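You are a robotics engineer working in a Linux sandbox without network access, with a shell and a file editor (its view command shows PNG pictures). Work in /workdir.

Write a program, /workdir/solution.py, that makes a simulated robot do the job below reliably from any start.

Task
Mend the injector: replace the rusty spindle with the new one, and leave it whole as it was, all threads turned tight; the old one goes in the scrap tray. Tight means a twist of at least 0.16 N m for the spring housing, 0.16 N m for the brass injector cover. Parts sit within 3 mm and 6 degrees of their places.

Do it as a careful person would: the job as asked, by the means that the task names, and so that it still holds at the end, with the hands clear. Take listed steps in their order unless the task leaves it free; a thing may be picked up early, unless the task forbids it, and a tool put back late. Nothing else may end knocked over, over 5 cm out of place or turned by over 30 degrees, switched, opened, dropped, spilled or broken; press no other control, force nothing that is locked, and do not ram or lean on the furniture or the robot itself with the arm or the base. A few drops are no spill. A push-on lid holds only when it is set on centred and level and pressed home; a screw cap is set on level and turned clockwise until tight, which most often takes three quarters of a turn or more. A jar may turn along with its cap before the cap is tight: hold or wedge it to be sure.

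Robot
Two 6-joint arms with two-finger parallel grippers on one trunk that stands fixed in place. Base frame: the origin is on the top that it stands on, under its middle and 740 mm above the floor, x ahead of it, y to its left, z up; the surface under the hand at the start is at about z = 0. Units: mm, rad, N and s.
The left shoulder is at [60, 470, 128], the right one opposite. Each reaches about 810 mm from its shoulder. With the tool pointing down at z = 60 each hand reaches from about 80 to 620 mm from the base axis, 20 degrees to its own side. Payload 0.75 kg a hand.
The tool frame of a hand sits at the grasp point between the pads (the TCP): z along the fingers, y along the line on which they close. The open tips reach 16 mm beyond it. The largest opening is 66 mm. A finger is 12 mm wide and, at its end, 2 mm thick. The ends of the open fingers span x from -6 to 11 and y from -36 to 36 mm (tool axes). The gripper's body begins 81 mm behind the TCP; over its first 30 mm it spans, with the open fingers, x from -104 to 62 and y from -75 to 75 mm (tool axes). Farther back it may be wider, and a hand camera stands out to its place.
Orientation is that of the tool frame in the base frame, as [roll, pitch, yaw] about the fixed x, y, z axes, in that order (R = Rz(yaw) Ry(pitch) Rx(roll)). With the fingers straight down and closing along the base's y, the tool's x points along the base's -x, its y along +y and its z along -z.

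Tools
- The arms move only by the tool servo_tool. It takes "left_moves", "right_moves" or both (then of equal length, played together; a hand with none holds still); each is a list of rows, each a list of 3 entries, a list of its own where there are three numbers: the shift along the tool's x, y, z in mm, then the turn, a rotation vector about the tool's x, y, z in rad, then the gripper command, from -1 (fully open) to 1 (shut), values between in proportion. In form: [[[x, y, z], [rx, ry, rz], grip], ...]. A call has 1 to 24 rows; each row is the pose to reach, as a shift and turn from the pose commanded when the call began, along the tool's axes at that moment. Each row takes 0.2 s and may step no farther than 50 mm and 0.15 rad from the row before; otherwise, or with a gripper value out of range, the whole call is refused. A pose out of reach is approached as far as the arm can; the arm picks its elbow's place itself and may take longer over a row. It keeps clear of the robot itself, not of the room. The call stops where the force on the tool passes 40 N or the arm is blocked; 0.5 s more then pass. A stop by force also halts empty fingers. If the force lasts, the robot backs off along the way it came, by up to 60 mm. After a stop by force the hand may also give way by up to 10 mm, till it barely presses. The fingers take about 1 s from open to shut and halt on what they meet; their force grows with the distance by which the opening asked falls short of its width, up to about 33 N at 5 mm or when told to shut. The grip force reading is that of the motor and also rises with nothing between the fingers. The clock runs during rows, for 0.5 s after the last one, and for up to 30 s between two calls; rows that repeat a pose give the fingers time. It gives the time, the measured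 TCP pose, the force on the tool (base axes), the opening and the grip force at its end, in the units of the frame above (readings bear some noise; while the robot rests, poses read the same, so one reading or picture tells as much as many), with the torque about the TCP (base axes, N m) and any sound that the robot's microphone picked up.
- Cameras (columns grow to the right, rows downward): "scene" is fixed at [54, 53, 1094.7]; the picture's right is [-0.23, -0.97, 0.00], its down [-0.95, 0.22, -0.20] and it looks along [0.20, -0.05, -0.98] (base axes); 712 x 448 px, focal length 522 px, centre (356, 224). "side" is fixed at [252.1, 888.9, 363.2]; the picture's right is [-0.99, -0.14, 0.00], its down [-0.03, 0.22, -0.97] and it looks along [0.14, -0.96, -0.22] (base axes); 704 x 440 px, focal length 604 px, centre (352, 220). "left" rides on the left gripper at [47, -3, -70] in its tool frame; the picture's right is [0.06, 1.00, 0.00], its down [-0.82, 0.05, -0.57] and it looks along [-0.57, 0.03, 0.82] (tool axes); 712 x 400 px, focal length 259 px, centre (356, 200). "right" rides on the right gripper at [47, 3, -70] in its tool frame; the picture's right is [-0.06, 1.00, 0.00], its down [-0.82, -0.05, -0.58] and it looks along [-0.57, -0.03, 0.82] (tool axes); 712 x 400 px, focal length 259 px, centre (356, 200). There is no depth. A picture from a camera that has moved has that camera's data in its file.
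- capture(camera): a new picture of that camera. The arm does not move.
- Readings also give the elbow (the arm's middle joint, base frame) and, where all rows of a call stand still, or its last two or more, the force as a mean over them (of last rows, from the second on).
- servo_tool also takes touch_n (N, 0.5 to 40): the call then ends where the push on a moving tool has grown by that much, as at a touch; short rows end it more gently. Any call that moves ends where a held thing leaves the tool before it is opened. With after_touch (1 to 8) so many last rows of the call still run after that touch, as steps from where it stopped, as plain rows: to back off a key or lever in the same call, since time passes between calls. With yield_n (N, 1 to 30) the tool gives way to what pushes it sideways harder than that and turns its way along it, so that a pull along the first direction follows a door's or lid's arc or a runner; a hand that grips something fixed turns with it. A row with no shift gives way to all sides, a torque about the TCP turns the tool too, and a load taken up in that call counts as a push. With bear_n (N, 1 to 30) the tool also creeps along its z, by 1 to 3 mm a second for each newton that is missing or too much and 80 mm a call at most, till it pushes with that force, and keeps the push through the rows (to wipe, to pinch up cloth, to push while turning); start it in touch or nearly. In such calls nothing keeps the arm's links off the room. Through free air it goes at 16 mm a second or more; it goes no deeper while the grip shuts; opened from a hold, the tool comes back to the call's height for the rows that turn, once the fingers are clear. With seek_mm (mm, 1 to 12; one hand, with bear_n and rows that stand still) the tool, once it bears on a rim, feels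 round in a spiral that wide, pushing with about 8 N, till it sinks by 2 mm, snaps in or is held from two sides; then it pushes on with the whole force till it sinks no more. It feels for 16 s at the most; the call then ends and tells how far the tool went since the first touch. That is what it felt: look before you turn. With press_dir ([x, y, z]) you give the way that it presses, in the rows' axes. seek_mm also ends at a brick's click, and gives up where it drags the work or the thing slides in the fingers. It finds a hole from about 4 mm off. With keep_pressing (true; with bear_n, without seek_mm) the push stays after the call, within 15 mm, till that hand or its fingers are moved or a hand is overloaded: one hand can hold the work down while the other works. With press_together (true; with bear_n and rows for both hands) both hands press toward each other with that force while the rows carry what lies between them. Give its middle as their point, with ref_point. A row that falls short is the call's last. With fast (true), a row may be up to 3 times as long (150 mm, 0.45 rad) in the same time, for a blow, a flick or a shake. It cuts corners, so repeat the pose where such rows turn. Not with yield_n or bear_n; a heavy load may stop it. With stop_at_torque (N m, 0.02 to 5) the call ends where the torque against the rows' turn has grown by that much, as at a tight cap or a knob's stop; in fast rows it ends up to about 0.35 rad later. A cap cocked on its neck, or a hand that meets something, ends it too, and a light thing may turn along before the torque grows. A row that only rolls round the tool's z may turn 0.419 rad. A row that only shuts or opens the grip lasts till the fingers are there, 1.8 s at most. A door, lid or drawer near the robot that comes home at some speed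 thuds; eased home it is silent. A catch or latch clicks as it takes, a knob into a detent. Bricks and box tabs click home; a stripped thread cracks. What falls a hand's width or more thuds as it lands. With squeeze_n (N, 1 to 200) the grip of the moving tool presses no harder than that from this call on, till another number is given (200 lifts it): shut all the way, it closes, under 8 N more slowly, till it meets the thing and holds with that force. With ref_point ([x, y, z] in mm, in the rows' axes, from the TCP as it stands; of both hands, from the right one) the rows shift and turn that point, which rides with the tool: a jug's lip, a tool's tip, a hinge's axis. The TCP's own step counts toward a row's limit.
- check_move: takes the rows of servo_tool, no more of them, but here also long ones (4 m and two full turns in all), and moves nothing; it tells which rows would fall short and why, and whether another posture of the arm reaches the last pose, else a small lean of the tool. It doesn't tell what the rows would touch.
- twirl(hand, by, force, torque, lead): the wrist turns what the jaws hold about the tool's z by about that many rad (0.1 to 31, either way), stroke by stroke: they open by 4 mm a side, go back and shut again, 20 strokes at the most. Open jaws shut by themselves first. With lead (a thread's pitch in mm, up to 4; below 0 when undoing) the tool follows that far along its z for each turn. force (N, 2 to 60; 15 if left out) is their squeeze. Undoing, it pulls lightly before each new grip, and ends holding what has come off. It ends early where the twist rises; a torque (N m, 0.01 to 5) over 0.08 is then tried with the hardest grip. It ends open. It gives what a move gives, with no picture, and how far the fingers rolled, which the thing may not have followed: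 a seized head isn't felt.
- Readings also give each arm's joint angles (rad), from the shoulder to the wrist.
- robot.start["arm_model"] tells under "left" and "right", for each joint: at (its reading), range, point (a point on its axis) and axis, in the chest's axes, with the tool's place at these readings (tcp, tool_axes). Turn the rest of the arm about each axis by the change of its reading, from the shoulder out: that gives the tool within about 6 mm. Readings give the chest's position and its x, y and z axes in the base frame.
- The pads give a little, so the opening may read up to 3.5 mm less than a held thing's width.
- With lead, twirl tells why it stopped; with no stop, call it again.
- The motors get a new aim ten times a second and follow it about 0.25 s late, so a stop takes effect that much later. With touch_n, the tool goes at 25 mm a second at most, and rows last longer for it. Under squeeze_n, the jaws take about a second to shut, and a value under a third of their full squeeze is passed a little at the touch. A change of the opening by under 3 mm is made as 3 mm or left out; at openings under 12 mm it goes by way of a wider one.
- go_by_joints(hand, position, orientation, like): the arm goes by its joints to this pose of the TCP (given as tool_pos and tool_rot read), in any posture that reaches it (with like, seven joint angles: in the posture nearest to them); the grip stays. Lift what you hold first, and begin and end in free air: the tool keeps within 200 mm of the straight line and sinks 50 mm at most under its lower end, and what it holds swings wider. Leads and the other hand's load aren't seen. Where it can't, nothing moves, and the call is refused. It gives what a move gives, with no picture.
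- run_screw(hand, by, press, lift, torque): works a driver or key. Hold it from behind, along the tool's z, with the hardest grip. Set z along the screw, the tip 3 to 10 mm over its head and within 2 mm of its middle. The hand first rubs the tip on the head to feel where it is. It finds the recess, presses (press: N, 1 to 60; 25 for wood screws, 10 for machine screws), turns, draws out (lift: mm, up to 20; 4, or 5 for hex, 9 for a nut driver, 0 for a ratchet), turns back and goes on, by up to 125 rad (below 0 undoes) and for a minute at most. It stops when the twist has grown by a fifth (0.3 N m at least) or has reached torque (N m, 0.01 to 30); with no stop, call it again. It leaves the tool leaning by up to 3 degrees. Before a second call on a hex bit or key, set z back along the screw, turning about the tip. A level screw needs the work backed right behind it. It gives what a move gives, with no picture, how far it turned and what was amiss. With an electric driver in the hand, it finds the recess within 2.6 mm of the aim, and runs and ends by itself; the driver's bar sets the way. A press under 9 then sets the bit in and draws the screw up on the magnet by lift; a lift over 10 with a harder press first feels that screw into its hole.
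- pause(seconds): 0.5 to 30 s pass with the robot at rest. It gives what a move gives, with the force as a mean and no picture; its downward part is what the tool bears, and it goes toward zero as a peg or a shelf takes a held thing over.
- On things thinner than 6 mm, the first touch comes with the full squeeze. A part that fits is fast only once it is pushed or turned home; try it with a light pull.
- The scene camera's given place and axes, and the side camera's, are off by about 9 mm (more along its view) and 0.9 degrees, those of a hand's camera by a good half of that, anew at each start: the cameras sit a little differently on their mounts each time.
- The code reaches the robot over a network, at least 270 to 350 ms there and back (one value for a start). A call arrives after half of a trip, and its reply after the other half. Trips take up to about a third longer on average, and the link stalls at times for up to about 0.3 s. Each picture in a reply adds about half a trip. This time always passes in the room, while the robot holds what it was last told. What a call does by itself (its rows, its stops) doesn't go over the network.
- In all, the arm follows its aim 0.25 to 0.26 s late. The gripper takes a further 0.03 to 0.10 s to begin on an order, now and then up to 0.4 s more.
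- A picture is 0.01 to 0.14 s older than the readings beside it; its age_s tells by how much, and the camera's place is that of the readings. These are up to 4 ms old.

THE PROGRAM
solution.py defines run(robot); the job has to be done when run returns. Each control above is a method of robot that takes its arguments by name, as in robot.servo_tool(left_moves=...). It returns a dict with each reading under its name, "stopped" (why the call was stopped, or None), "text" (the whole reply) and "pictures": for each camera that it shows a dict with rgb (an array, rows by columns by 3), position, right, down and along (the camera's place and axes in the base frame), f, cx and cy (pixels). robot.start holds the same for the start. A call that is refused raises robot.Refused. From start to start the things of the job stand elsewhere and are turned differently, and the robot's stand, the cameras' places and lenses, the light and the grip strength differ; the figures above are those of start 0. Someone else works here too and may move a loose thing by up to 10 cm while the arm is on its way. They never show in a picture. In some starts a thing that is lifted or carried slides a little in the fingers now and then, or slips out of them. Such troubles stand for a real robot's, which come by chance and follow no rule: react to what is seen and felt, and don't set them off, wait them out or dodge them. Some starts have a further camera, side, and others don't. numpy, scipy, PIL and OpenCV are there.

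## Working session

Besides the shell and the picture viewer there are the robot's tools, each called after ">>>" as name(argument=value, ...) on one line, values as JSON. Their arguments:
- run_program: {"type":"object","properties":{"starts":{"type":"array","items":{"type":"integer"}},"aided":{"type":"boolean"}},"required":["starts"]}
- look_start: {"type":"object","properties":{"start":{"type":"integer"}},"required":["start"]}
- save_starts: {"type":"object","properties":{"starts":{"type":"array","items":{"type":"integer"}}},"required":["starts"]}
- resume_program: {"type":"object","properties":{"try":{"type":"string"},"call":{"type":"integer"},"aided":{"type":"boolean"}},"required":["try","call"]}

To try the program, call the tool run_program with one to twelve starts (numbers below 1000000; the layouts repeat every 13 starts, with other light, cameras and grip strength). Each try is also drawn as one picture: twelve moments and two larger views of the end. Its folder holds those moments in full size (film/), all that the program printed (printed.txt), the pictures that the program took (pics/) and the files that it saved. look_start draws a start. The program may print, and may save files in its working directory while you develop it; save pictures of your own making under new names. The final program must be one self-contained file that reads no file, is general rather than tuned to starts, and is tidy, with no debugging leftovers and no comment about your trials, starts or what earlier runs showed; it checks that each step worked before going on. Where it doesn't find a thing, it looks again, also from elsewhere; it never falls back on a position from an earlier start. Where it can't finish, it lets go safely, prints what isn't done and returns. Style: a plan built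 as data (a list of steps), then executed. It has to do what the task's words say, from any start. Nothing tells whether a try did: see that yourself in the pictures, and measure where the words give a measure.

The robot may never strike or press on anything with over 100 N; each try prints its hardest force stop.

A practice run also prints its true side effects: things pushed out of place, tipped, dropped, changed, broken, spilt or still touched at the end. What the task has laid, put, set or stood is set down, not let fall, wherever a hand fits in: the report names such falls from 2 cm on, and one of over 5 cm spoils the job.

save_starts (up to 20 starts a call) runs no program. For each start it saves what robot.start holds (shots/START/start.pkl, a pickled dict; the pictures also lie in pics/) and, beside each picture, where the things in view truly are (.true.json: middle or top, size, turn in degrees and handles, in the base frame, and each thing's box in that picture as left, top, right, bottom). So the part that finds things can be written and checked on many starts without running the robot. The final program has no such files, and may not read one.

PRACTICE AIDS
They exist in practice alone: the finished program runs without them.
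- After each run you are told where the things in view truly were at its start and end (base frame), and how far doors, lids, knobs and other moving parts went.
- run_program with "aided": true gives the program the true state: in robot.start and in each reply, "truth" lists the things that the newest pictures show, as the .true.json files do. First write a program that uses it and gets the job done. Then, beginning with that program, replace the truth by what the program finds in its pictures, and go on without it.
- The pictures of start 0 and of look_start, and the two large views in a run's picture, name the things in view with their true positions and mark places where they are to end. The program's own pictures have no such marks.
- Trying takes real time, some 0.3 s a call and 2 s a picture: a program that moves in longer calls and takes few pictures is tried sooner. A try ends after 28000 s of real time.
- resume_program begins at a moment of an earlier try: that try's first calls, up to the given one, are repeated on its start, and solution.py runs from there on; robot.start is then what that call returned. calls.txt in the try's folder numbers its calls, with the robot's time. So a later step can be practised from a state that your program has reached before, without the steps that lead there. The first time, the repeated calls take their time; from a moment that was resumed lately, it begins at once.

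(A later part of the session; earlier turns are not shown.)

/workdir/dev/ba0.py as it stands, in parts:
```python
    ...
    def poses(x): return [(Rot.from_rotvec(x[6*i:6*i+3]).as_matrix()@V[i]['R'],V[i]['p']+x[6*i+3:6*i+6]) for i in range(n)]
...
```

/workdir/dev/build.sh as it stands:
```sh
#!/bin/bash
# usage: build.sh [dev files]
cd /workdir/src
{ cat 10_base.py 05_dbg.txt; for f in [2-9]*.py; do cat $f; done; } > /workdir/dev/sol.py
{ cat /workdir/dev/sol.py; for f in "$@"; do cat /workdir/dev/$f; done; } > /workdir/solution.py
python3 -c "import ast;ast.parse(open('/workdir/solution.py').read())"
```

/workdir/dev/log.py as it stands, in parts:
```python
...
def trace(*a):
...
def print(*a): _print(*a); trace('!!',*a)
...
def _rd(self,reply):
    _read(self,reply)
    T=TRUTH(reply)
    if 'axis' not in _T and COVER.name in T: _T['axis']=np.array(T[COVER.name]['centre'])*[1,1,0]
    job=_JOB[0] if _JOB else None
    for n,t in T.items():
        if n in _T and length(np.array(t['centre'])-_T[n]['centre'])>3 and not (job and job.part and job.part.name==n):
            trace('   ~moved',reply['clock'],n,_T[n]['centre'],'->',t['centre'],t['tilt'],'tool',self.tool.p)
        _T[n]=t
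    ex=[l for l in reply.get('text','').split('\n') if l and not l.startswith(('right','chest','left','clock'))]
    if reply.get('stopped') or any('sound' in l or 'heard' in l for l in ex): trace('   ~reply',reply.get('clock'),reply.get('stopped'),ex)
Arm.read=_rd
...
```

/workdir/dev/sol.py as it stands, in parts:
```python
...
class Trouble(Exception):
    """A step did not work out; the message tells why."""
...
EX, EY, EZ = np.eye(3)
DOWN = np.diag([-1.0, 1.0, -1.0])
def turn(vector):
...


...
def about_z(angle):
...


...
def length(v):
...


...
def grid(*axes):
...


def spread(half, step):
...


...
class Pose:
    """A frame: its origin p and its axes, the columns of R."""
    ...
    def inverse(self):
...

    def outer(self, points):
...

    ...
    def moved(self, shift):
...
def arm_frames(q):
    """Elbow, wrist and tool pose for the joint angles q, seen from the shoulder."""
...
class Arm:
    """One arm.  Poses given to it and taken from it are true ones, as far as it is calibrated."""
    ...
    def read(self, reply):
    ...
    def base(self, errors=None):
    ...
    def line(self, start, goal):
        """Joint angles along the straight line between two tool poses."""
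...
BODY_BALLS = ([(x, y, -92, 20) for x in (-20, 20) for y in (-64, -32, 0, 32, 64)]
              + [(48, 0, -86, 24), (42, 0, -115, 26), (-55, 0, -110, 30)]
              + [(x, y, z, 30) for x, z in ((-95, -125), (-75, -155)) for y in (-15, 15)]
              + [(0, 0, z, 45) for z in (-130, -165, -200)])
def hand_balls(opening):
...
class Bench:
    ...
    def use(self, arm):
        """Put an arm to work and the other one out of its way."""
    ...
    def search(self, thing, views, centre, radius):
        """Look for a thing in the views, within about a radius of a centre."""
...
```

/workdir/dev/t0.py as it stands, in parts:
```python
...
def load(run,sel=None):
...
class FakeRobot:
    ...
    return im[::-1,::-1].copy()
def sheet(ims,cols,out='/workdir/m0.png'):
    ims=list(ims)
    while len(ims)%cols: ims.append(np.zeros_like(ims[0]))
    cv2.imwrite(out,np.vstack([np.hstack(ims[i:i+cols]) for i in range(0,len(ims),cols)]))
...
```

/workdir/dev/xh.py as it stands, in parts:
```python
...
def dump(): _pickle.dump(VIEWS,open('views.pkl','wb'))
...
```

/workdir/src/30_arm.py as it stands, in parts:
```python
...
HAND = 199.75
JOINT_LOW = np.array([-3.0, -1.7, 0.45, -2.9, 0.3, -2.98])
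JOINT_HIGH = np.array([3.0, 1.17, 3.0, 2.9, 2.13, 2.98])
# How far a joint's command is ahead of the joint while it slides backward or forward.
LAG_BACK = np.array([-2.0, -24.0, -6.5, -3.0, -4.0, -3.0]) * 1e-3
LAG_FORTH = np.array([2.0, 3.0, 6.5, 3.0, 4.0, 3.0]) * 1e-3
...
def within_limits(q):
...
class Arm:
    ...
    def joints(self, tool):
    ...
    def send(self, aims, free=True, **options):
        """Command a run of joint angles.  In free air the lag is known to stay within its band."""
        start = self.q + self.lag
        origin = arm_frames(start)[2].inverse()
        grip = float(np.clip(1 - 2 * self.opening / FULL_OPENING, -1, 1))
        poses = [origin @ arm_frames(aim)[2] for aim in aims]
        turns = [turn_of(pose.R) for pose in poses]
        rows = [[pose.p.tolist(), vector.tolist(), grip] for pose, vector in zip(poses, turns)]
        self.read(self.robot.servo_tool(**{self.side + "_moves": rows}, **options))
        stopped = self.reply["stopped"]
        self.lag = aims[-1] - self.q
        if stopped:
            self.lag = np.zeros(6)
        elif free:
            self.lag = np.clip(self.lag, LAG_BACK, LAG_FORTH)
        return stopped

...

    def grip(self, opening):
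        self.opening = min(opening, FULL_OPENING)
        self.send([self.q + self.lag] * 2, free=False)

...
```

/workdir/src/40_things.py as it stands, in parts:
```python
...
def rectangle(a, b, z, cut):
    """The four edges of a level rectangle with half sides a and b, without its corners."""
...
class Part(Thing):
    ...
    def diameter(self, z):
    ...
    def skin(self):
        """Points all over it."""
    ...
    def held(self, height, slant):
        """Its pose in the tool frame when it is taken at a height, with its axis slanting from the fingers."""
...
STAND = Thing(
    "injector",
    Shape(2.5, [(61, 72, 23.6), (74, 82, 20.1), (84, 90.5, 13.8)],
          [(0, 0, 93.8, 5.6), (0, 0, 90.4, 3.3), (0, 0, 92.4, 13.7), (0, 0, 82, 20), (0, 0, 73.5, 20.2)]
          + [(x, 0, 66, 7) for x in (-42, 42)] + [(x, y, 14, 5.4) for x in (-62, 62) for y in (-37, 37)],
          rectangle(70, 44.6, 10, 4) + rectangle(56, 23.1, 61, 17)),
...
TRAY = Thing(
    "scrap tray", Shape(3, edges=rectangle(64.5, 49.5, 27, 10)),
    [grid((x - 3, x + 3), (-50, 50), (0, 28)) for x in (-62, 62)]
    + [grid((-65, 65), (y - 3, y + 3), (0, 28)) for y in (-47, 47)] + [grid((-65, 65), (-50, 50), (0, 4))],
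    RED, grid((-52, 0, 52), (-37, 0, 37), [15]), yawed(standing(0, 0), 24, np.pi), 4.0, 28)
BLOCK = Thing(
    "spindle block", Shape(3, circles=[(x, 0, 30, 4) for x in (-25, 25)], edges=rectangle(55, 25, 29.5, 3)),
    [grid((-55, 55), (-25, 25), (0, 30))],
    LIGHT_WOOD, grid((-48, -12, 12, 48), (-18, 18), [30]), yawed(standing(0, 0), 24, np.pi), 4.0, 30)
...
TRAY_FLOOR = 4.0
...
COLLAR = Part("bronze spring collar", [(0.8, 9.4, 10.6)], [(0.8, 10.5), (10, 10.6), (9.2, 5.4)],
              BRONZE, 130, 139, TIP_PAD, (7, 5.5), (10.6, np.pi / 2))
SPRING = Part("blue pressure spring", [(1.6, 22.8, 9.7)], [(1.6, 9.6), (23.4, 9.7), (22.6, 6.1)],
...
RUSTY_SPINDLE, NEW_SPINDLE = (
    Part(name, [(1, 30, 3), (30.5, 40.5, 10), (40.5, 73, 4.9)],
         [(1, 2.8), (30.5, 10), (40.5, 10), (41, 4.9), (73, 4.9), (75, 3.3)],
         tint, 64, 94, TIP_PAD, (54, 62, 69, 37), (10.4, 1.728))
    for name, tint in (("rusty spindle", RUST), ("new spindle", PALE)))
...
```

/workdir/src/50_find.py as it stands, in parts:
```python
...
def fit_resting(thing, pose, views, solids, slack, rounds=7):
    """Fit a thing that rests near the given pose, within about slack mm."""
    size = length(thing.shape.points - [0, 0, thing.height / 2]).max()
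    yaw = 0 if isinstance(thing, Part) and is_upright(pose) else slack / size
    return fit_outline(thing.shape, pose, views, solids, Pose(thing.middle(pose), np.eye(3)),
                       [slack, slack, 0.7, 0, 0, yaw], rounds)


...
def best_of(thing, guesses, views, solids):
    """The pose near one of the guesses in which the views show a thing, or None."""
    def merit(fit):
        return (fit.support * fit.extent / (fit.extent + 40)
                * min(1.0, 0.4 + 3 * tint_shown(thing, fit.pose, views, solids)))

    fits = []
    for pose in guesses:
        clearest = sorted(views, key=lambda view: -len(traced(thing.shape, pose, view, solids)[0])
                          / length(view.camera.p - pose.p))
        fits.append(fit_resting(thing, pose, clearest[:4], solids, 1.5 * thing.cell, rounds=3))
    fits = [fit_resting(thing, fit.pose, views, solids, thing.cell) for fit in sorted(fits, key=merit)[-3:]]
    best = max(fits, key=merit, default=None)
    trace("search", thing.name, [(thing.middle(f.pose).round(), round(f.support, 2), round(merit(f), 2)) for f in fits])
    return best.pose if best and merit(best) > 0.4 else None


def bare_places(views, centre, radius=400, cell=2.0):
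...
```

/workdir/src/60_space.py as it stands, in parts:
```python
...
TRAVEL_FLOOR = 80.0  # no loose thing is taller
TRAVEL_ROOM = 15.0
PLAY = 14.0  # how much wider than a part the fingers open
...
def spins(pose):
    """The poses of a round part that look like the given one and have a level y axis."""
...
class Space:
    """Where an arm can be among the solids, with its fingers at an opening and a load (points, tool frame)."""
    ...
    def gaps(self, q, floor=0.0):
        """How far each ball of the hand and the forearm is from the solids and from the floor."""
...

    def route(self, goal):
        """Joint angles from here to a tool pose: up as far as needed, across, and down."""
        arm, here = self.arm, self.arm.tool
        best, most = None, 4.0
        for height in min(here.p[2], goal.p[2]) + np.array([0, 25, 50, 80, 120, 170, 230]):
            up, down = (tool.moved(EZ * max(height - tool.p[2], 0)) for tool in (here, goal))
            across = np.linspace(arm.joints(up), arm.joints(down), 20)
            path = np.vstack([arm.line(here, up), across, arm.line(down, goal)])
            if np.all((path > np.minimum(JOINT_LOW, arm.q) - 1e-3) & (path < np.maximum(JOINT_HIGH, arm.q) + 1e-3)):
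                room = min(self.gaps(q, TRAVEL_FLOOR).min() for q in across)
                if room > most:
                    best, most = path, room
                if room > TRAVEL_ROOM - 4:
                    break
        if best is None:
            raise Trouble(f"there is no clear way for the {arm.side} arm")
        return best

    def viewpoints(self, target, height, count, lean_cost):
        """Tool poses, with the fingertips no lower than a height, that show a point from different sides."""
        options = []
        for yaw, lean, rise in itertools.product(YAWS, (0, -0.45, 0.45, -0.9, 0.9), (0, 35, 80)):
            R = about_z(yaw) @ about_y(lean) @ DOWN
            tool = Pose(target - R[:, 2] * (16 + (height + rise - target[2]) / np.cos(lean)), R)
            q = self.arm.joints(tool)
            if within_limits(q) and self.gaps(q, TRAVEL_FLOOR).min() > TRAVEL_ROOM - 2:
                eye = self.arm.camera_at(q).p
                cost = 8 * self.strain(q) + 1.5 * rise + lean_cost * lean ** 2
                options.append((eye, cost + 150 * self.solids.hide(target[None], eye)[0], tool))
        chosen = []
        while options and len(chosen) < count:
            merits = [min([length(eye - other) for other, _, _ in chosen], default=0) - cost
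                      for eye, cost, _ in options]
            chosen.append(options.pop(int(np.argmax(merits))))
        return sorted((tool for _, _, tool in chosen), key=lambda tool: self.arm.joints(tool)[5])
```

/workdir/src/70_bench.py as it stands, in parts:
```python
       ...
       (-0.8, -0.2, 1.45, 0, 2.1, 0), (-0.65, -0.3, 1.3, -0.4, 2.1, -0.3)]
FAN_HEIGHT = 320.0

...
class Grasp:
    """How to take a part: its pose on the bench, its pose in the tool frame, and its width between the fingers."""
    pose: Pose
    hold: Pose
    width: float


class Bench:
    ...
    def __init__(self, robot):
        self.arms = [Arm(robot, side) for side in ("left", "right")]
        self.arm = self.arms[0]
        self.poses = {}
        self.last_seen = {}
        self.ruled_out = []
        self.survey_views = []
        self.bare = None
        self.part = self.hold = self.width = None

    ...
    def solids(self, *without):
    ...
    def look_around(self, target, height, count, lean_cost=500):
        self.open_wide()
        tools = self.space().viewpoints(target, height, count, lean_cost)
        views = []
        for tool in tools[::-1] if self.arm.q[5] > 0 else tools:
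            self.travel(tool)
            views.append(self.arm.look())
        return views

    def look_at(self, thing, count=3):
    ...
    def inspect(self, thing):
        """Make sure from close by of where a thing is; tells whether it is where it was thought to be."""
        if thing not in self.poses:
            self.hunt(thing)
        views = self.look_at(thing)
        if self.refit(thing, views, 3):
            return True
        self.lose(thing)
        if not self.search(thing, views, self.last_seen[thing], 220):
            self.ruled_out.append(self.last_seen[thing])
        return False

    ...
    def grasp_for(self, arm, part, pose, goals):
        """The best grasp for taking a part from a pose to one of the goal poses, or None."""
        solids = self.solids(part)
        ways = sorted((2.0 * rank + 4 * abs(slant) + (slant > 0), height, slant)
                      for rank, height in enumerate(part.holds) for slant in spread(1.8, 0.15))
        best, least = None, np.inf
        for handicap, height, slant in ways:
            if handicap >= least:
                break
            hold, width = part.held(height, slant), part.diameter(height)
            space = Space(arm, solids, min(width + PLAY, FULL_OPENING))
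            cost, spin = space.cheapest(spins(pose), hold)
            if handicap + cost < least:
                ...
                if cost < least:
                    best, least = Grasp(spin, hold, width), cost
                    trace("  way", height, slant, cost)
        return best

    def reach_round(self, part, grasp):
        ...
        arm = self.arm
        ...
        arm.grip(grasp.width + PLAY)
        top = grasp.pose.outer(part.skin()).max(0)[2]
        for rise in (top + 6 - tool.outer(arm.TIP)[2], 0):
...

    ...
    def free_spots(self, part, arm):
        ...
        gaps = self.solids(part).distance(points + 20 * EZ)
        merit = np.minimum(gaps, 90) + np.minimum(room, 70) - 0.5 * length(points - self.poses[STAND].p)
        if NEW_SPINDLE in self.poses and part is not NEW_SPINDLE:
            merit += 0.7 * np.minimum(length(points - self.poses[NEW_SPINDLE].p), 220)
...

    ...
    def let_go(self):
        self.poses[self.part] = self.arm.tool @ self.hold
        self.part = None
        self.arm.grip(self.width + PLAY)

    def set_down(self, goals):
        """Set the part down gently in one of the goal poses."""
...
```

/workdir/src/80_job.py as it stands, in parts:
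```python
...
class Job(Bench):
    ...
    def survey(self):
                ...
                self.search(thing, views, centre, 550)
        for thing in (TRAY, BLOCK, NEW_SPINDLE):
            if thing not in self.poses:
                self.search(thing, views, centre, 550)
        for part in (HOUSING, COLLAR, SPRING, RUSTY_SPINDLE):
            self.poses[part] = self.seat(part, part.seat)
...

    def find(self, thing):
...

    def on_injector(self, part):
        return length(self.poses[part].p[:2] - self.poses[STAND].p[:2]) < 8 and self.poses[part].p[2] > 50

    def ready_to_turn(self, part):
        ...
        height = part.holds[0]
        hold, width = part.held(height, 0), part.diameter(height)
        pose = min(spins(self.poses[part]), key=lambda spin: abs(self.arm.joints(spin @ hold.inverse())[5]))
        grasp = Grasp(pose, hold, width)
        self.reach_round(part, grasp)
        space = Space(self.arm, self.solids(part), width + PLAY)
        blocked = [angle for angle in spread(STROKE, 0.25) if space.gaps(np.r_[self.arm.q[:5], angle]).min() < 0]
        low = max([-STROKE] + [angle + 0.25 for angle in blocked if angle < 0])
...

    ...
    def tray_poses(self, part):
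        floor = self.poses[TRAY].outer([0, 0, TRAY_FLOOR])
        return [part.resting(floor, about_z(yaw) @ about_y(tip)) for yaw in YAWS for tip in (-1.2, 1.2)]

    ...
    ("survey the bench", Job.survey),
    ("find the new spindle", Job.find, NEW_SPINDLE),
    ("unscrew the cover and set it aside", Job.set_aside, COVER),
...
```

```bash
cd /workdir/dev && cat > t9.py <<'EOF'
from t0 import *
import re,collections
out=pickle.load(open('/workdir/runs/015_start0/probe.pkl','rb'))
arm=Arm(FakeRobot(),'left')
why=collections.Counter(); free=[]; hit=[]
for pre,Q,t in out:
    m=re.search(r'short: row ([\d, ]+) \(row (\d+): ([^;]*);',t)
    if not m: why[t[:60]]+=1; free+=Q; continue
    why[m[3]]+=1; k=int(m[2])-1-len(pre)
    if k<0: continue
    free+=Q[:k]
    if 'body' in m[3]: hit.append((Q[k],k>0))
print(why,len(free),len(hit))
B=hand_balls(66)
def balls(q):
    e,w,t=arm_frames(q); return arm.base().outer(np.vstack([t.outer(B[:,:3]),np.linspace(e,w,8)])),np.r_[B[:,3],[45]*8]
import matplotlib; matplotlib.use('Agg'); import matplotlib.pyplot as plt
fig,ax=plt.subplots(1,3,figsize=(18,8))
for q in free:
    c,r=balls(q); d=length(c[:,:2])-r; i=d.argmin(); ax[0].plot(d[i],c[i,2],'g.',ms=2)
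for q,edge in hit:
    if not edge: continue
    c,r=balls(q); d=length(c[:,:2])-r; i=d.argmin(); ax[0].plot(d[i],c[i,2],'r.'); ax[0].text(d[i],c[i,2],str(i-len(B)+len(BODY_BALLS)),fontsize=7)
    p=c[i,:2]*d[i]/(d[i]+r[i]); ax[1].scatter(p[0],p[1],c=[c[i,2]],vmin=0,vmax=500); ax[2].scatter(p[0],c[i,2])
for a in ax: a.grid()
plt.savefig('/workdir/m0.png',dpi=80)
pickle.dump((free,hit),open('probe2.pkl','wb'))
EOF
python3 t9.py
```

```text
Counter({"the arm would meet the robot's body": 307, 'every row is in reach': 24, 'joint 6 at its end (1 is at the shoulder)': 1}) 1752 187Traceback (most recent call last):
  File "/workdir/dev/t9.py", line 17, in <module>
    import matplotlib; matplotlib.use('Agg'); import matplotlib.pyplot as plt
    ^^^^^^^^^^^^^^^^^
ModuleNotFoundError: No module named 'matplotlib'
```

```bash
cd /workdir/dev && python3 - <<'EOF'
s=open('t9.py').read()
s=s[:s.index('import matplotlib')]+'''
im=np.full((800,1600,3),255,np.uint8)
def P(x,y,o): return (int(o+x*3),int(780-y*1.5))
for x in range(0,260,20): cv2.line(im,P(x,0,40),P(x,520,40),(220,220,220)); cv2.putText(im,str(x),P(x,-10,30),0,0.4,(0,0,0))
for y in range(0,520,50): cv2.line(im,P(0,y,40),P(250,y,40),(220,220,220)); cv2.putText(im,str(y),P(-12,y,40),0,0.4,(0,0,0))
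for x in range(-200,201,50): cv2.line(im,(1200+2*x,0),(1200+2*x,800),(220,220,220)); cv2.line(im,(800,400-2*x),(1600,400-2*x),(220,220,220))
cv2.circle(im,(1200,400),4,(0,0,0),-1)
for q in free:
    c,r=balls(q); d=length(c[:,:2])-r; i=d.argmin(); cv2.circle(im,P(d[i],c[i,2],40),1,(0,160,0),-1)
for q,edge in hit:
    if not edge: continue
    c,r=balls(q); d=length(c[:,:2])-r; i=d.argmin(); cv2.putText(im,str(i-len(B)+len(BODY_BALLS)),P(d[i],c[i,2],40),0,0.35,(0,0,255))
    p=c[i,:2]*d[i]/(d[i]+r[i]); cv2.circle(im,(int(1200+2*p[0]),int(400-2*p[1])),3,(int(255-c[i,2]/2),0,int(c[i,2]/2)),-1)
cv2.imwrite('/workdir/m0.png',im)
pickle.dump((free,hit),open('probe2.pkl','wb'))
'''
open('t9.py','w').write(s)
EOF
python3 t9.py
```

```text
Counter({"the arm would meet the robot's body": 307, 'every row is in reach': 24, 'joint 6 at its end (1 is at the shoulder)': 1}) 1752 187
```

View /workdir/m0.png

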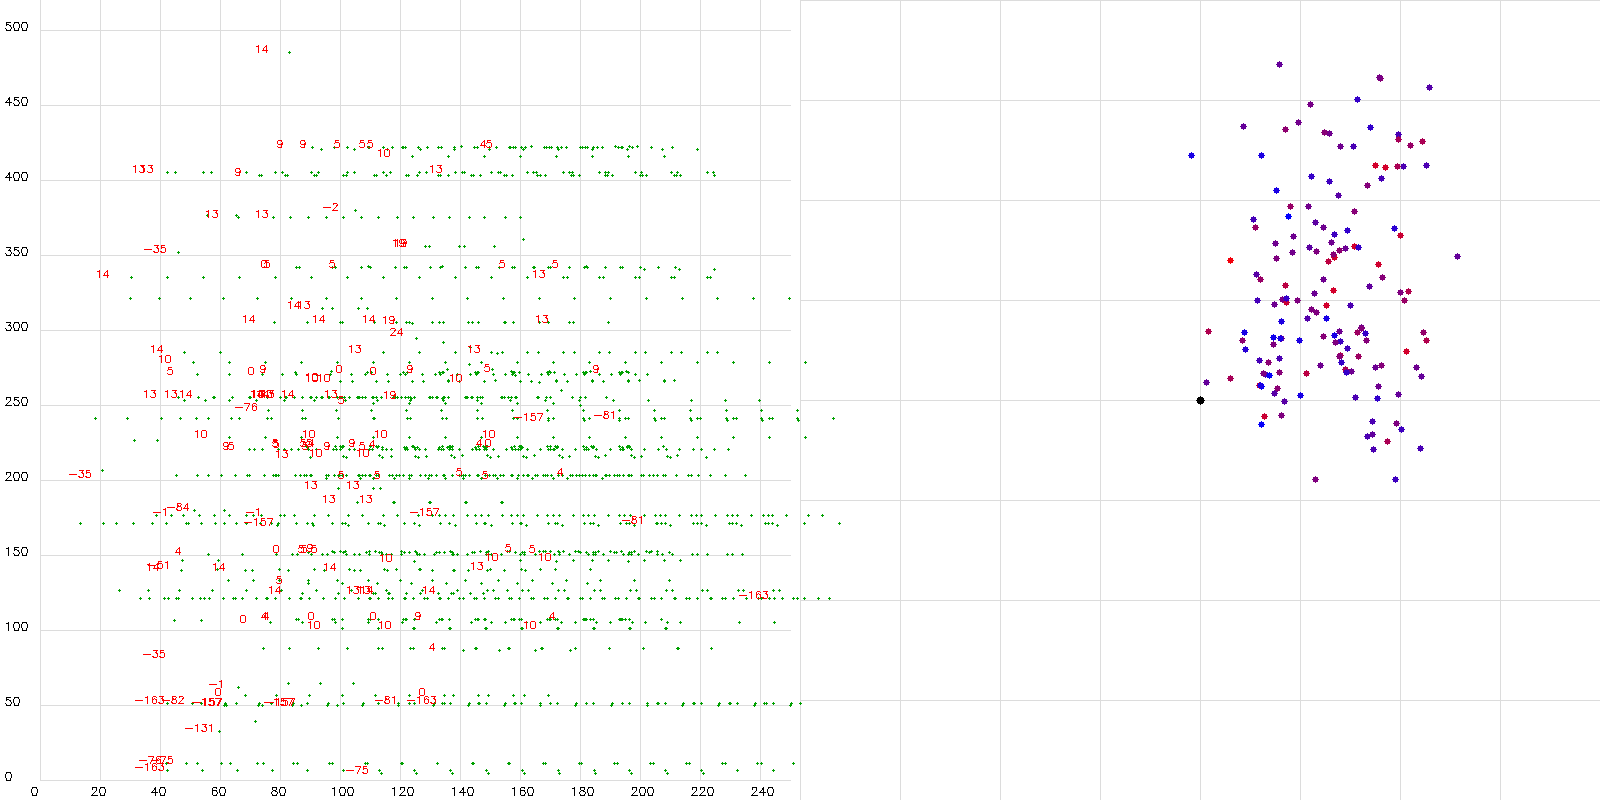

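```bash
cd /workdir/dev && cat > t10.py <<'EOF'
from t0 import *
free,hit=pickle.load(open('probe2.pkl','rb'))
arm=Arm(FakeRobot(),'left')
H=[q for q,e in hit if e]; print(len(H))
def fr(q):
    e,w,t=arm_frames(q); return e+arm.shoulder,w+arm.shoulder,t.moved(arm.shoulder)
for q in H[:70]:
    e,w,t=fr(q); print(q,'tcp',t.p.round(),'w',w.round(),'e',e.round(),round(length(t.p[:2])),round(length(w[:2])))
EOF
python3 t10.py; python3 -c "
import pickle;s=pickle.load(open('/workdir/shots/0/start.pkl','rb'));print(s['arm_model']['left']); print([k for k in s])"
```

```text
154
[-1.36  0.22  1.29  0.5   1.64  1.56] tcp [243.  81. 250.] w [150.  56. 425.] e [ 87. 349. 408.] 256 161
[-1.36 -0.12  2.13 -0.55  1.16 -1.4 ] tcp [ 31. 157. 130.] w [123. 183. 305.] e [ 65. 448. 433.] 160 220
[-1.37  0.26  1.98  0.    0.9   1.6 ] tcp [135. 107.  15.] w [135. 107. 215.] e [ 88. 337. 402.] 172 172
[-1.36  0.11  2.13  0.64  0.9   1.39] tcp [224. 147.  60.] w [128. 149. 235.] e [ 79. 380. 420.] 268 197
[-1.35 -0.29  2.06 -0.85  0.89 -1.9 ] tcp [ 26.  84. 250.] w [117. 211. 374.] e [ 54. 498. 433.] 88 241
[-1.35  0.17  1.37  0.42  1.89  1.02] tcp [212. 143. 250.] w [149.  72. 425.] e [ 84. 364. 414.] 256 165
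[-1.4  -0.67  2.57  0.43  0.39 -0.53] tcp [143. 183. 180.] w [ 85. 328. 304.] e [ 36. 608. 400.] 232 339
[-1.35 -0.2   2.13  0.    1.22 -0.23] tcp [123. 197. 130.] w [123. 197. 330.] e [ 60. 471. 434.] 232 232
[-1.36  0.41  1.17  0.    1.57 -1.05] tcp [160.   7. 180.] w [160.   7. 380.] e [ 97. 301. 380.] 160 160
[-1.35  0.36  1.41  0.    1.38  1.22] tcp [158.  25. 130.] w [158.  25. 330.] e [ 95. 312. 388.] 160 160
[-1.35  0.02  1.79 -0.39  0.97 -2.27] tcp [ 93.  38. 180.] w [138. 122. 355.] e [ 74. 407. 427.] 100 184
[-1.35 -0.41  2.14  0.    1.41  2.25] tcp [110. 244. 180.] w [110. 244. 380.] e [ 46. 534. 427.] 268 268
[-1.37 -0.08  2.45  0.    0.76  1.81] tcp [110. 231.  15.] w [110. 231. 215.] e [ 68. 434. 432.] 256 256
[-1.35 -0.11  1.6  -0.38  0.81 -2.64] tcp [112.  -4. 330.] w [132. 151. 454.] e [ 66. 443. 433.] 112 201
[-1.37  0.4   1.43 -0.4   1.62  2.25] tcp [ 66.  58. 130.] w [153.  18. 305.] e [ 95. 302. 381.] 88 154
[-1.29  0.73  1.46 -0.63  1.64  2.49] tcp [56. 68. 15.] w [197.   0. 139.] e [129. 236. 312.] 88 197
[-1.37  0.04  1.69  0.    1.42  1.98] tcp [133. 109. 180.] w [133. 109. 380.] e [ 74. 400. 426.] 172 172
[-1.39  0.25  2.11 -0.38  0.31  0.57] tcp [119.  36.  15.] w [124. 132. 190.] e [ 85. 339. 404.] 124 181
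[-1.34 -0.31  1.82  0.    1.63 -1.68] tcp [122. 211. 250.] w [122. 211. 450.] e [ 52. 503. 432.] 244 244
[-1.4  -0.76  2.37  0.09  0.63 -0.12] tcp [121. 184. 250.] w [ 83. 336. 374.] e [ 32. 631. 387.] 220 346
[-1.37  0.33  1.87  0.    0.94  1.27] tcp [137.  82.  15.] w [137.  82. 215.] e [ 90. 319. 393.] 160 160
[-1.36  0.17  2.04 -0.47  0.54 -2.27] tcp [106.  36.  60.] w [134. 128. 235.] e [ 83. 363. 414.] 112 185
[-1.38  0.09  1.89  0.91  0.52  1.95] tcp [232.  -2. 180.] w [129. 116. 304.] e [ 76. 386. 422.] 232 173
[-1.35  0.13  1.74  0.    1.27 -0.91] tcp [144.  94. 130.] w [144.  94. 330.] e [ 82. 374. 418.] 172 172
[-1.36  0.42  1.72  0.    1.    2.65] tcp [152.  50.  15.] w [152.  50. 215.] e [ 98. 297. 377.] 160 160
[-1.35  0.35  1.34 -0.5   1.49 -1.47] tcp [ 63.   9. 180.] w [158.  25. 355.] e [ 94. 316. 390.] 64 160
[-1.36  0.16  2.14  0.    0.84 -2.89] tcp [129. 147.  15.] w [129. 147. 215.] e [ 83. 366. 415.] 196 196
[-1.35  0.12  1.75  0.    1.27  1.39] tcp [143.  96. 130.] w [143.  96. 330.] e [ 81. 376. 418.] 172 172
[-1.37  0.23  1.69  0.93  0.69 -1.29] tcp [267. -26. 180.] w [143.  70. 304.] e [ 86. 346. 406.] 268 159
[-1.38  0.13  2.09 -0.44  0.5  -2.36] tcp [102.  47.  60.] w [125. 140. 235.] e [ 79. 373. 418.] 112 188
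[-1.36 -0.09  2.28  0.    0.96  0.55] tcp [119. 199.  60.] w [119. 199. 260.] e [ 67. 439. 432.] 232 232
[-1.34  0.34  1.52 -0.84  1.62 -1.15] tcp [  4.  52. 180.] w [160.  38. 304.] e [ 95. 318. 391.] 52 164
[-1.37  0.09  1.79  0.    1.26 -1.63] tcp [136. 105. 130.] w [136. 105. 330.] e [ 78. 385. 421.] 172 172
[-1.36  0.07  1.65  0.    1.42  1.78] tcp [138. 102. 180.] w [138. 102. 380.] e [ 77. 392. 424.] 172 172
[-1.37 -0.88  2.83 -0.99  0.82  1.47] tcp [-24. 267. 130.] w [ 77. 387. 254.] e [ 22. 660. 364.] 268 394
[-1.26  0.68  1.55 -0.8   1.45  2.34] tcp [50. 40. 15.] w [205.  20. 139.] e [132. 246. 323.] 64 206
[-1.36 -0.46  2.44 -0.51  0.31 -2.54] tcp [105. 121. 180.] w [101. 278. 304.] e [ 44. 547. 424.] 160 295
[-1.35  0.29  1.43  0.35  1.05 -0.78] tcp [231. -20. 180.] w [157.  41. 355.] e [ 92. 331. 399.] 232 162
[-1.34 -0.01  1.24  0.    1.91 -0.89] tcp [137. 140. 330.] w [137. 140. 530.] e [ 73. 415. 429.] 196 196
[-1.37 -0.26  2.01  0.    1.39  1.  ] tcp [116. 201. 180.] w [116. 201. 380.] e [ 56. 490. 433.] 232 232
[-1.36  0.46  1.49  0.    1.19 -0.68] tcp [159.  15.  60.] w [159.  15. 260.] e [100. 287. 370.] 160 160
[-1.34  0.49  1.52  0.31  1.53  0.62] tcp [208. 102.  60.] w [165.  16. 235.] e [104. 280. 364.] 232 166
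[-1.36  0.4   1.34  0.    1.4   2.52] tcp [160.  12. 130.] w [160.  12. 330.] e [ 97. 301. 380.] 160 160
[-1.36 -0.07  2.61 -2.28  0.39  2.56] tcp [ 76. 113.  60.] w [103. 267. 184.] e [ 68. 433. 432.] 136 286
[-1.35  0.3   1.5   0.    1.34 -1.82] tcp [154.  42. 130.] w [154.  42. 330.] e [ 92. 328. 397.] 160 160
[-1.37  0.01  2.35  0.    0.78 -2.61] tcp [114. 202.  15.] w [114. 202. 215.] e [ 72. 409. 428.] 232 232
[-1.36  0.3   0.82  0.    2.03 -2.72] tcp [146.  65. 330.] w [146.  65. 530.] e [ 90. 329. 398.] 160 160
[-1.37  0.39  1.7   0.58  0.95  1.61] tcp [242.  34.  60.] w [147.  49. 235.] e [ 94. 304. 383.] 244 155
[-1.36  0.04  1.17  0.    1.93 -0.69] tcp [136. 124. 330.] w [136. 124. 530.] e [ 76. 399. 425.] 184 184
[-1.34  0.18  1.58 -0.51  1.39  1.64] tcp [ 59.  48. 180.] w [152.  72. 355.] e [ 86. 359. 412.] 76 168
[-1.37 -0.22  2.14  0.    1.22  2.04] tcp [116. 201. 130.] w [116. 201. 330.] e [ 59. 477. 434.] 232 232
[-1.35  0.65  1.62 -0.35  1.71 -0.34] tcp [ 65. 146.  15.] w [162.  23. 139.] e [111. 248. 332.] 160 164
[-1.35 -0.09  2.27  0.    0.96 -1.58] tcp [120. 199.  60.] w [120. 199. 260.] e [ 67. 438. 432.] 232 232
[-1.37  0.11  1.86 -0.52  0.98 -1.84] tcp [ 60.  46. 130.] w [133. 109. 305.] e [ 78. 381. 420.] 76 172
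[-1.38 -0.46  2.03 -0.16  1.1  -2.8 ] tcp [ 92. 159. 250.] w [102. 255. 425.] e [ 45. 549. 423.] 184 274
[-1.37 -0.35  1.93  0.02  1.05 -0.04] tcp [133. 127. 250.] w [111. 221. 425.] e [ 51. 515. 431.] 184 247
[-1.36  0.04  1.53 -0.37  1.23  0.86] tcp [ 84.  26. 250.] w [137. 105. 425.] e [ 75. 399. 425.] 88 173
[-1.35 -0.09  2.27  0.    0.96 -1.75] tcp [121. 198.  60.] w [121. 198. 260.] e [ 67. 438. 432.] 232 232
[-1.35  0.65  1.25  0.43  1.51  0.97] tcp [242.  34.  60.] w [171. -30. 235.] e [109. 247. 332.] 244 173
[-1.35 -0.15  2.07  0.    1.22  0.59] tcp [125. 181. 130.] w [125. 181. 330.] e [ 63. 456. 434.] 220 220
[-1.36  0.22  1.21  0.    1.71  0.04] tcp [149.  59. 250.] w [149.  59. 450.] e [ 86. 349. 408.] 160 160
[-1.35 -0.27  1.78  0.    1.63 -1.53] tcp [120. 199. 250.] w [120. 199. 450.] e [ 56. 491. 433.] 232 232
[-1.36  0.17  1.6   0.42  1.65 -2.16] tcp [213. 143. 180.] w [144.  75. 355.] e [ 83. 363. 414.] 256 163
[-1.37  0.54  1.19 -0.07  1.9  -0.13] tcp [131.  69. 130.] w [163. -22. 305.] e [102. 268. 354.] 148 164
[-1.34 -0.2   1.45  0.    1.9   1.89] tcp [125. 195. 330.] w [125. 195. 530.] e [ 60. 472. 434.] 232 232
[-1.35 -0.02  1.93  0.    1.23  0.65] tcp [135. 142. 130.] w [135. 142. 330.] e [ 72. 418. 429.] 196 196
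[-1.37  0.24  1.93  0.6   0.76  1.78] tcp [223.  62.  60.] w [136. 101. 235.] e [ 86. 343. 405.] 232 169
[-1.36  0.21  1.46  0.    1.47 -1.83] tcp [149.  59. 180.] w [149.  59. 380.] e [ 86. 351. 409.] 160 160
[-1.35  0.7   1.08  0.    1.37 -0.93] tcp [177. -49.  60.] w [177. -49. 260.] e [113. 238. 320.] 184 184
[-1.35  0.36  1.    0.    1.78 -0.93] tcp [158.  25. 250.] w [158.  25. 450.] e [ 95. 312. 388.] 160 160
{'at': [0.20682, -0.15708, 0.0, 1.45473, -0.00087, 1.85406, 0.20438], 'range': [[-3.05433, 3.05433], [-1.81514, 1.22173], [0.0, 0.0], [0.03491, 3.10669], [-3.05433, 3.05433], [-1.8326, 2.19911], [-3.05433, 3.05433]], 'point': [[60.0, 470.0, -48.0], [60.0, 470.0, 0.0], [60.0, 470.0, 0.0], [71.7, 467.6, 305.7], [260.1, 428.0, 359.6], [354.4, 408.2, 386.5], [353.4, 408.6, 281.8]], 'axis': [[0.0, 0.0, -1.0], [0.2053, 0.9787, 0.0], [0.0, 0.0, 0.0], [0.2053, 0.9787, 0.0], [-0.9424, 0.1977, -0.2696], [0.2051, 0.9787, 0.0009], [0.0099, -0.003, 0.9999]], 'slides': [False, False, False, False, False, False, False], 'tcp': [352.5, 408.8, 186.8], 'tool_axes': [[-1.0, 0.0013, 0.0091], [0.0013, 1.0, 0.003], [-0.0091, 0.003, -1.0]]}
['stopped', 'text', 'clock', 'left_tool_pos', 'left_tool_rot', 'left_ft_force', 'left_wrist_torque', 'left_grip_width', 'left_grip_force', 'left_joint angles', 'left_elbow', 'right_tool_pos', 'right_tool_rot', 'right_ft_force', 'right_wrist_torque', 'right_grip_width', 'right_grip_force', 'right_joint angles', 'right_elbow', 'chest position', 'chest axes', 'pictures', 'arm_model']
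```

```bash
cd /workdir/dev && cat > t10.py <<'EOF'
from t0 import *
np.set_printoptions(precision=3)
free,hit=pickle.load(open('probe2.pkl','rb'))
arm=Arm(FakeRobot(),'left')
F=np.array(free); H=np.array([q for q,e in hit if e])
def fr(q):
    e,w,t=arm_frames(q); return e+arm.shoulder,w+arm.shoulder,t.moved(arm.shoulder)
print(F[np.argsort(F[:,0])[:25]])
for q in H[np.argsort(-H[:,0])[:25]]: print(q,fr(q)[2].p.round(),fr(q)[1].round())
EOF
python3 t10.py
```

```text
[[-1.355 -0.962  2.853 -0.954  0.863  1.421]
 [-1.351  0.251  2.112 -0.422  0.321  0.643]
 [-1.348  0.093  1.878  0.889  0.503  1.992]
 [-1.347 -0.075  2.616 -1.47   0.789  2.341]
 [-1.346 -0.434  2.612 -1.086  1.031  1.954]
 [-1.346  0.176  2.116  0.     0.849 -2.025]
 [-1.346  0.32   1.892  0.     0.93   1.302]
 [-1.345  0.38   1.459 -0.389  1.622  2.273]
 [-1.345 -0.027  2.303 -0.453  0.439  0.769]
 [-1.345 -0.082  2.265  0.     0.959 -2.307]
 [-1.345 -0.187  1.939  0.     1.389  2.565]
 [-1.345  0.111  2.33  -0.79   0.697 -1.269]
 [-1.344  0.147  2.277  0.81   0.486  1.674]
 [-1.344  0.01   2.177 -1.03   1.145 -1.104]
 [-1.343  0.09   1.878 -0.53   0.991 -1.806]
 [-1.343  0.021  1.707  0.     1.413  2.012]
 [-1.343  0.293  1.779  1.079  0.513 -1.41 ]
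 [-1.343 -0.017  2.384  0.     0.775 -2.576]
 [-1.343  0.41   1.663 -0.294  1.485  2.584]
 [-1.343 -0.299  1.797 -0.136  0.752  0.173]
 [-1.343  0.532  1.211 -0.054  1.897 -0.11 ]
 [-1.342 -0.484  2.646 -1.076  1.041  1.939]
 [-1.342  0.336  2.234 -0.533  1.373 -0.358]
 [-1.342  0.042  2.136 -1.189  0.776  1.804]
 [-1.342  0.124  2.103 -0.467  0.509 -2.303]]
[-1.256  0.659  1.596 -0.891  1.334 -0.878] [47. 22. 15.] [204.  29. 139.]
[-1.258  0.585  1.553 -0.798  1.507  2.261] [49. 41. 60.] [204.  24. 184.]
[-1.259  0.683  1.548 -0.795  1.453  2.338] [50. 40. 15.] [205.  20. 139.]
[-1.282  0.821  1.273 -0.636  1.709 -0.716] [66. 37. 15.] [208. -29. 139.]
[-1.285  0.489  1.934 -0.9    1.257 -0.719] [14. 99. 15.] [170.  95. 139.]
[-1.287  0.728  1.458 -0.625  1.638  2.485] [56. 68. 15.] [197.   0. 139.]
[-1.304  0.223  2.187 -1.509  0.64   2.124] [58. 27. 60.] [146. 157. 184.]
[-1.327  0.651  1.43  -0.639  1.717 -0.727] [40. 65. 60.] [179.  -6. 184.]
[-1.337 -0.307  1.818  0.     1.63  -1.677] [122. 211. 250.] [122. 211. 450.]
[-1.339 -0.203  1.449  0.     1.896  1.892] [125. 195. 330.] [125. 195. 530.]
[-1.34  -0.164  2.377 -0.93   1.3   -0.961] [-39. 217. 130.] [117. 226. 254.]
[-1.341  0.044  1.43  -0.903  1.645 -1.635] [ -8.  76. 330.] [145. 109. 454.]
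[-1.341  0.08   1.125  0.     1.937 -2.118] [143. 116. 330.] [143. 116. 530.]
[-1.341 -0.011  1.238  0.     1.914 -0.892] [137. 140. 330.] [137. 140. 530.]
[-1.342 -0.206  1.452  0.     1.896 -1.364] [124. 196. 330.] [124. 196. 530.]
[-1.343  0.494  1.521  0.313  1.526  0.618] [208. 102.  60.] [165.  16. 235.]
[-1.344 -0.072  1.582  0.     1.631  0.972] [136. 141. 250.] [136. 141. 450.]
[-1.345  0.341  1.524 -0.841  1.625 -1.145] [  4.  52. 180.] [160.  38. 304.]
[-1.345  0.185  1.576 -0.509  1.39   1.637] [ 59.  48. 180.] [152.  72. 355.]
[-1.346  0.569  1.304  0.     1.269 -0.299] [171. -16.  60.] [171. -16. 260.]
[-1.346  0.019  1.288 -0.52   1.869  1.564] [ 44. 116. 330.] [139. 124. 505.]
[-1.346 -0.201  2.126  0.     1.216 -0.227] [123. 197. 130.] [123. 197. 330.]
[-1.346 -0.021  1.93   0.     1.233  0.647] [135. 142. 130.] [135. 142. 330.]
[-1.346  0.045  2.133 -1.027  1.148 -1.114] [-18. 111. 130.] [131. 159. 254.]
[-1.347  0.646  1.623 -0.347  1.714 -0.339] [ 65. 146.  15.] [162.  23. 139.]
```

View /workdir/start0/pics/000_scene.png

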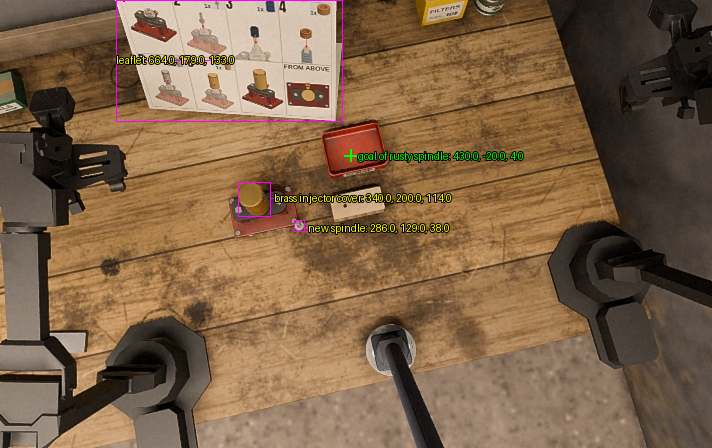

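```bash
cd /workdir && cat > dev/ed.py <<'EOF'
def edit(name,*pairs):
    p='/workdir/src/'+name; s=open(p).read()
    for a,b in zip(pairs[::2],pairs[1::2]):
        if isinstance(a,tuple):
            i=s.index(a[0]); j=s.index(a[1],i+1) if a[1] else len(s); s=s[:i]+b+s[j:]
        else:
            assert s.count(a)==1,(s.count(a),a); s=s.replace(a,b)
    open(p,'w').write(s)
EOF
cd dev && python3 - <<'EOF'
from ed import edit
edit('30_arm.py',
'JOINT_LOW = np.array([-3.0,','JOINT_LOW = np.array([-1.33,',
'JOINT_HIGH = np.array([3.0,','JOINT_HIGH = np.array([1.33,',
'''            if stopped:
                raise Trouble(f"the {self.side} arm was stopped: {stopped}")
''','''            if stopped:
                raise Trouble(f"the {self.side} arm was stopped: {stopped}")
            if free and length(arm_frames(self.q)[2].p - arm_frames(last)[2].p) > 30:
                raise Trouble(f"the {self.side} arm fell short")
''',
'''    def grip(self, opening):
''','''    def relax(self):
        """Stop pressing on whatever the hand touches."""
        self.send([self.q + np.clip(self.lag, LAG_BACK / 2, 0 * LAG_FORTH)] * 2, free=False)

    def grip(self, opening):
''')
edit('30_arm.py','np.clip(self.lag, LAG_BACK / 2, 0 * LAG_FORTH)','(LAG_BACK + LAG_FORTH) / 4')
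edit('40_things.py','rectangle(64.5, 49.5, 27, 10)','rectangle(64.5, 49.5, 24.2, 10)','TIP_PAD, (7, 5.5)','TIP_PAD, (7.5, 5.5)')
edit('50_find.py','[slack, slack, 0.7, 0, 0, yaw], rounds)','[slack, slack, 0.7 if len(views) > 1 else 0.1, 0, 0, yaw], rounds)')
edit('60_space.py',
('    def route(self, goal):','    def viewpoints('),'''    def route(self, goal):
        """Joint angles from here to a tool pose: the shoulder lifts the hand as far as the way across needs."""
        start, end = self.arm.q, self.arm.joints(goal)
        best, most = None, 4.0
        for lift in np.outer([0, 0.05, 0.1, 0.17, 0.25, 0.35, 0.5], np.eye(6)[1]):
            across = np.linspace(start - lift, end - lift, 20)
            room = min(self.gaps(q, TRAVEL_FLOOR).min() for q in across)
            if room > most:
                best, most = np.vstack([across, end]), room
            if room > TRAVEL_ROOM - 4:
                break
        if best is None or not within_limits(end):
            raise Trouble(f"there is no clear way for the {self.arm.side} arm")
        return best

''')
edit('70_bench.py',
('FAN = [','FAN_HEIGHT'),'''FAN = [(-0.25, -0.3, 1.55, 0, 1.9, 0), (-0.7, -0.6, 1.75, 0, 2.0, 0), (-1.28, -0.35, 1.6, 0, 2.1, 0),
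       (-1.3, -0.1, 1.35, 0, 1.9, -0.9), (-1.25, 0.25, 0.9, 0.3, 1.85, -1.3), (-1.3, 0.35, 0.7, 0, 2.1, 0),
       (-0.95, 0.3, 0.8, 0, 2.0, 0.8), (-0.8, 0.1, 1.1, -0.15, 1.6, 1.9), (-0.45, -0.1, 1.35, 0.3, 1.65, 1.6),
       (-0.8, -0.2, 1.45, 0, 2.1, 0), (-0.65, -0.3, 1.3, -0.4, 2.1, -0.3)]
''',
'''    """How to take a part: its pose on the bench, its pose in the tool frame, and its width between the fingers."""
    pose: Pose
''','''    """How to take a part: the tool's pose, the part's pose in the tool frame, and its width between the fingers."""
    tool: Pose
''',
'Grasp(spin, hold, width), cost\n                    trace("  way", height, slant, cost)','Grasp(spin @ hold.inverse(), hold, width), cost\n                    way = height, slant, cost',
'''        return best

    def reach_round''','''        if best: trace("  way", arm.side, way, arm.joints(best.tool))
        return best

    def reach_round''',
'''        arm = self.arm
        tool = grasp.pose @ grasp.hold.inverse()
''','''        arm, tool = self.arm, grasp.tool
''',
'top = grasp.pose.outer(part.skin())','top = self.poses[part].outer(part.skin())',
'''        merit = np.minimum(gaps, 90) + np.minimum(room, 70) - 0.5 * length(points - self.poses[STAND].p)
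''','''        merit = (np.minimum(gaps, 90) + np.minimum(room, 70) - 0.5 * length(points - self.poses[STAND].p)
                 + 0.7 * np.minimum(length(points[:, :2] - arm.shoulder[:2]), 300))
''',
'''        self.part = None
        self.arm.grip(self.width + PLAY)
''','''        self.part = None
        self.arm.relax()
        self.arm.grip(self.width + PLAY)
''',
'''        tools = self.space().viewpoints(target, height, count, lean_cost)
''','''        tools = self.space().viewpoints(target, height, count, lean_cost)
''',
'''        views = self.look_at(thing)
        if self.refit''','''        views = self.look_at(thing)
        if not views:
            raise Trouble(f"the {self.arm.side} arm cannot get a view of the {thing.name}")
        if self.refit''')
edit('80_job.py',
'''        for thing in (TRAY, BLOCK, NEW_SPINDLE):
            if thing not in self.poses:
                self.search(thing, views, centre, 550)
''','''        for thing in (TRAY, BLOCK, NEW_SPINDLE):
            if thing not in self.poses:
                self.search(thing, views, stand.p * [1, 0.5, 0], 330)
''',
'''    def on_injector(self''','''    def locate(self, thing):
        """Find a thing and make sure of it from close by."""
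        self.find(thing)
        if length(self.poses[thing].p - self.arm.shoulder) > 680:
            self.use(self.arms[1])
        if not self.inspect(thing):
            raise Trouble(f"the {thing.name} is not where it seemed to be")

    def on_injector(self''',
'Job.find, NEW_SPINDLE','Job.locate, NEW_SPINDLE',
'''        hold, width = part.held(height, 0), part.diameter(height)
        pose = min(spins(self.poses[part]), key=lambda spin: abs(self.arm.joints(spin @ hold.inverse())[5]))
        grasp = Grasp(pose, hold, width)
        self.reach_round(part, grasp)
        space = Space(self.arm, self.solids(part), width + PLAY)
''','''        pad = self.poses[part].outer([0, 0, height])
        x, y, _ = pad - self.arm.shoulder
        facing = about_z(np.arctan2(y, x))
        leans = [facing @ turn(EX * lean) @ DOWN for lean in sorted(spread(0.06, 0.01), key=abs)]
        tools = [Pose(pad - R @ part.pad, R) for R in leans]
        tool = next((tool for tool in tools if within_limits(self.arm.joints(tool) * [1.003, 1, 1, 1, 1, 1])), None)
        if not tool:
            raise Trouble(f"the {part.name} is out of reach")
        grasp = Grasp(tool, part.held(height, 0), part.diameter(height))
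        self.reach_round(part, grasp)
        space = Space(self.arm, self.solids(part), grasp.width + PLAY)
''',
'floor = self.poses[TRAY].outer([0, 0, TRAY_FLOOR])','floor = np.r_[self.poses[TRAY].p[:2], TRAY_FLOOR]')
EOF
cd .. && python3 - <<'EOF'
p='dev/log.py'; s=open(p).read()
s=s.replace("""    if reply.get('stopped') or""","""    F=reply.get(self.side+'_ft_force')
    if F is not None and length(np.array(F))>25: trace('   ~force',reply['clock'],F,self.tool.p)
    if reply.get('stopped') or""")
open(p,'w').write(s)
EOF
dev/build.sh log.py
```

```text
(no output)
```

>>> run_program(starts=[0,3], aided=true)

```text
start 0: the program ran to its end; ended at 1295 s after 617 calls; force stops 0; side effects: none; picture: runs/016_start0/film.png
truly, at the start (base frame, mm): new spindle middle [286.0, 129.0, 38.0], turned 158.0 degrees; brass injector cover middle [340.0, 200.0, 114.0], turned -90.0 degrees; scrap tray top [430.0, -20.0, 4.0], turned -90.0 degrees; leaflet middle [664.0, 179.0, 133.0], turned -107.0 degrees
truly, at the end (base frame, mm): new spindle middle [340.0, 200.0, 102.0], turned 98.0 degrees; brass injector cover middle [340.0, 200.0, 114.0], turned -65.0 degrees; rusty spindle middle [431.0, -15.0, 14.0], turned 165.0 degrees; scrap tray top [430.0, -20.0, 4.0], turned -90.0 degrees; leaflet middle [664.0, 179.0, 133.0], turned -107.0 degrees
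The injector is mended.

start 3: the program ran to its end; ended at 262 s after 117 calls; force stops 0; side effects: none; picture: runs/016_start3/film.png
truly, at the start (base frame, mm): new spindle middle [156.0, 72.0, 38.0], turned 33.0 degrees; brass injector cover middle [140.0, 150.0, 114.0], turned -90.0 degrees; scrap tray top [230.0, -70.0, 4.0], turned -90.0 degrees; leaflet middle [386.0, 277.0, 133.0], turned -105.0 degrees; wax tin middle [527.0, -461.0, 23.0], turned -83.0 degrees; carton middle [540.0, -340.0, 45.0], turned -90.0 degrees
truly, at the end (base frame, mm): new spindle middle [156.0, 72.0, 38.0], turned 33.0 degrees; brass injector cover middle [140.0, 150.0, 114.0], turned -90.0 degrees; scrap tray top [230.0, -70.0, 4.0], turned -90.0 degrees; spindle block middle [110.0, -50.0, 15.0], turned -90.0 degrees; leaflet middle [386.0, 277.0, 133.0], turned -105.0 degrees; scrap tray middle [230.0, -70.0, 14.0], turned -90.0 degrees; wax tin middle [527.0, -461.0, 23.0], turned -83.0 degrees; carton middle [540.0, -340.0, 45.0], turned -90.0 degrees
Trouble in the step 'survey the bench': the injector is nowhere to be seen
Trouble in the step 'unscrew the cover and set it aside': the brass injector cover is out of reach
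Trouble in the step 'unscrew the cover and set it aside': the brass injector cover is out of reach
Trouble in the step 'unscrew the cover and set it aside': the brass injector cover is out of reach
Trouble in the step 'unscrew the cover and set it aside': the brass injector cover is out of reach
Trouble in the step 'unscrew the cover and set it aside': the brass injector cover is out of reach
Trouble in the step 'unscrew the cover and set it aside': the brass injector cover is out of reach
Not done: unscrew the cover and set it aside; unscrew the spring housing and set it aside; set the collar aside; set the spring aside; lay the rusty spindle in the scrap tray; fit the new spindle; fit the spring; fit the collar; fit the spring housing; tighten the spring housing; fit the cover; tighten the cover; withdraw the hand
```

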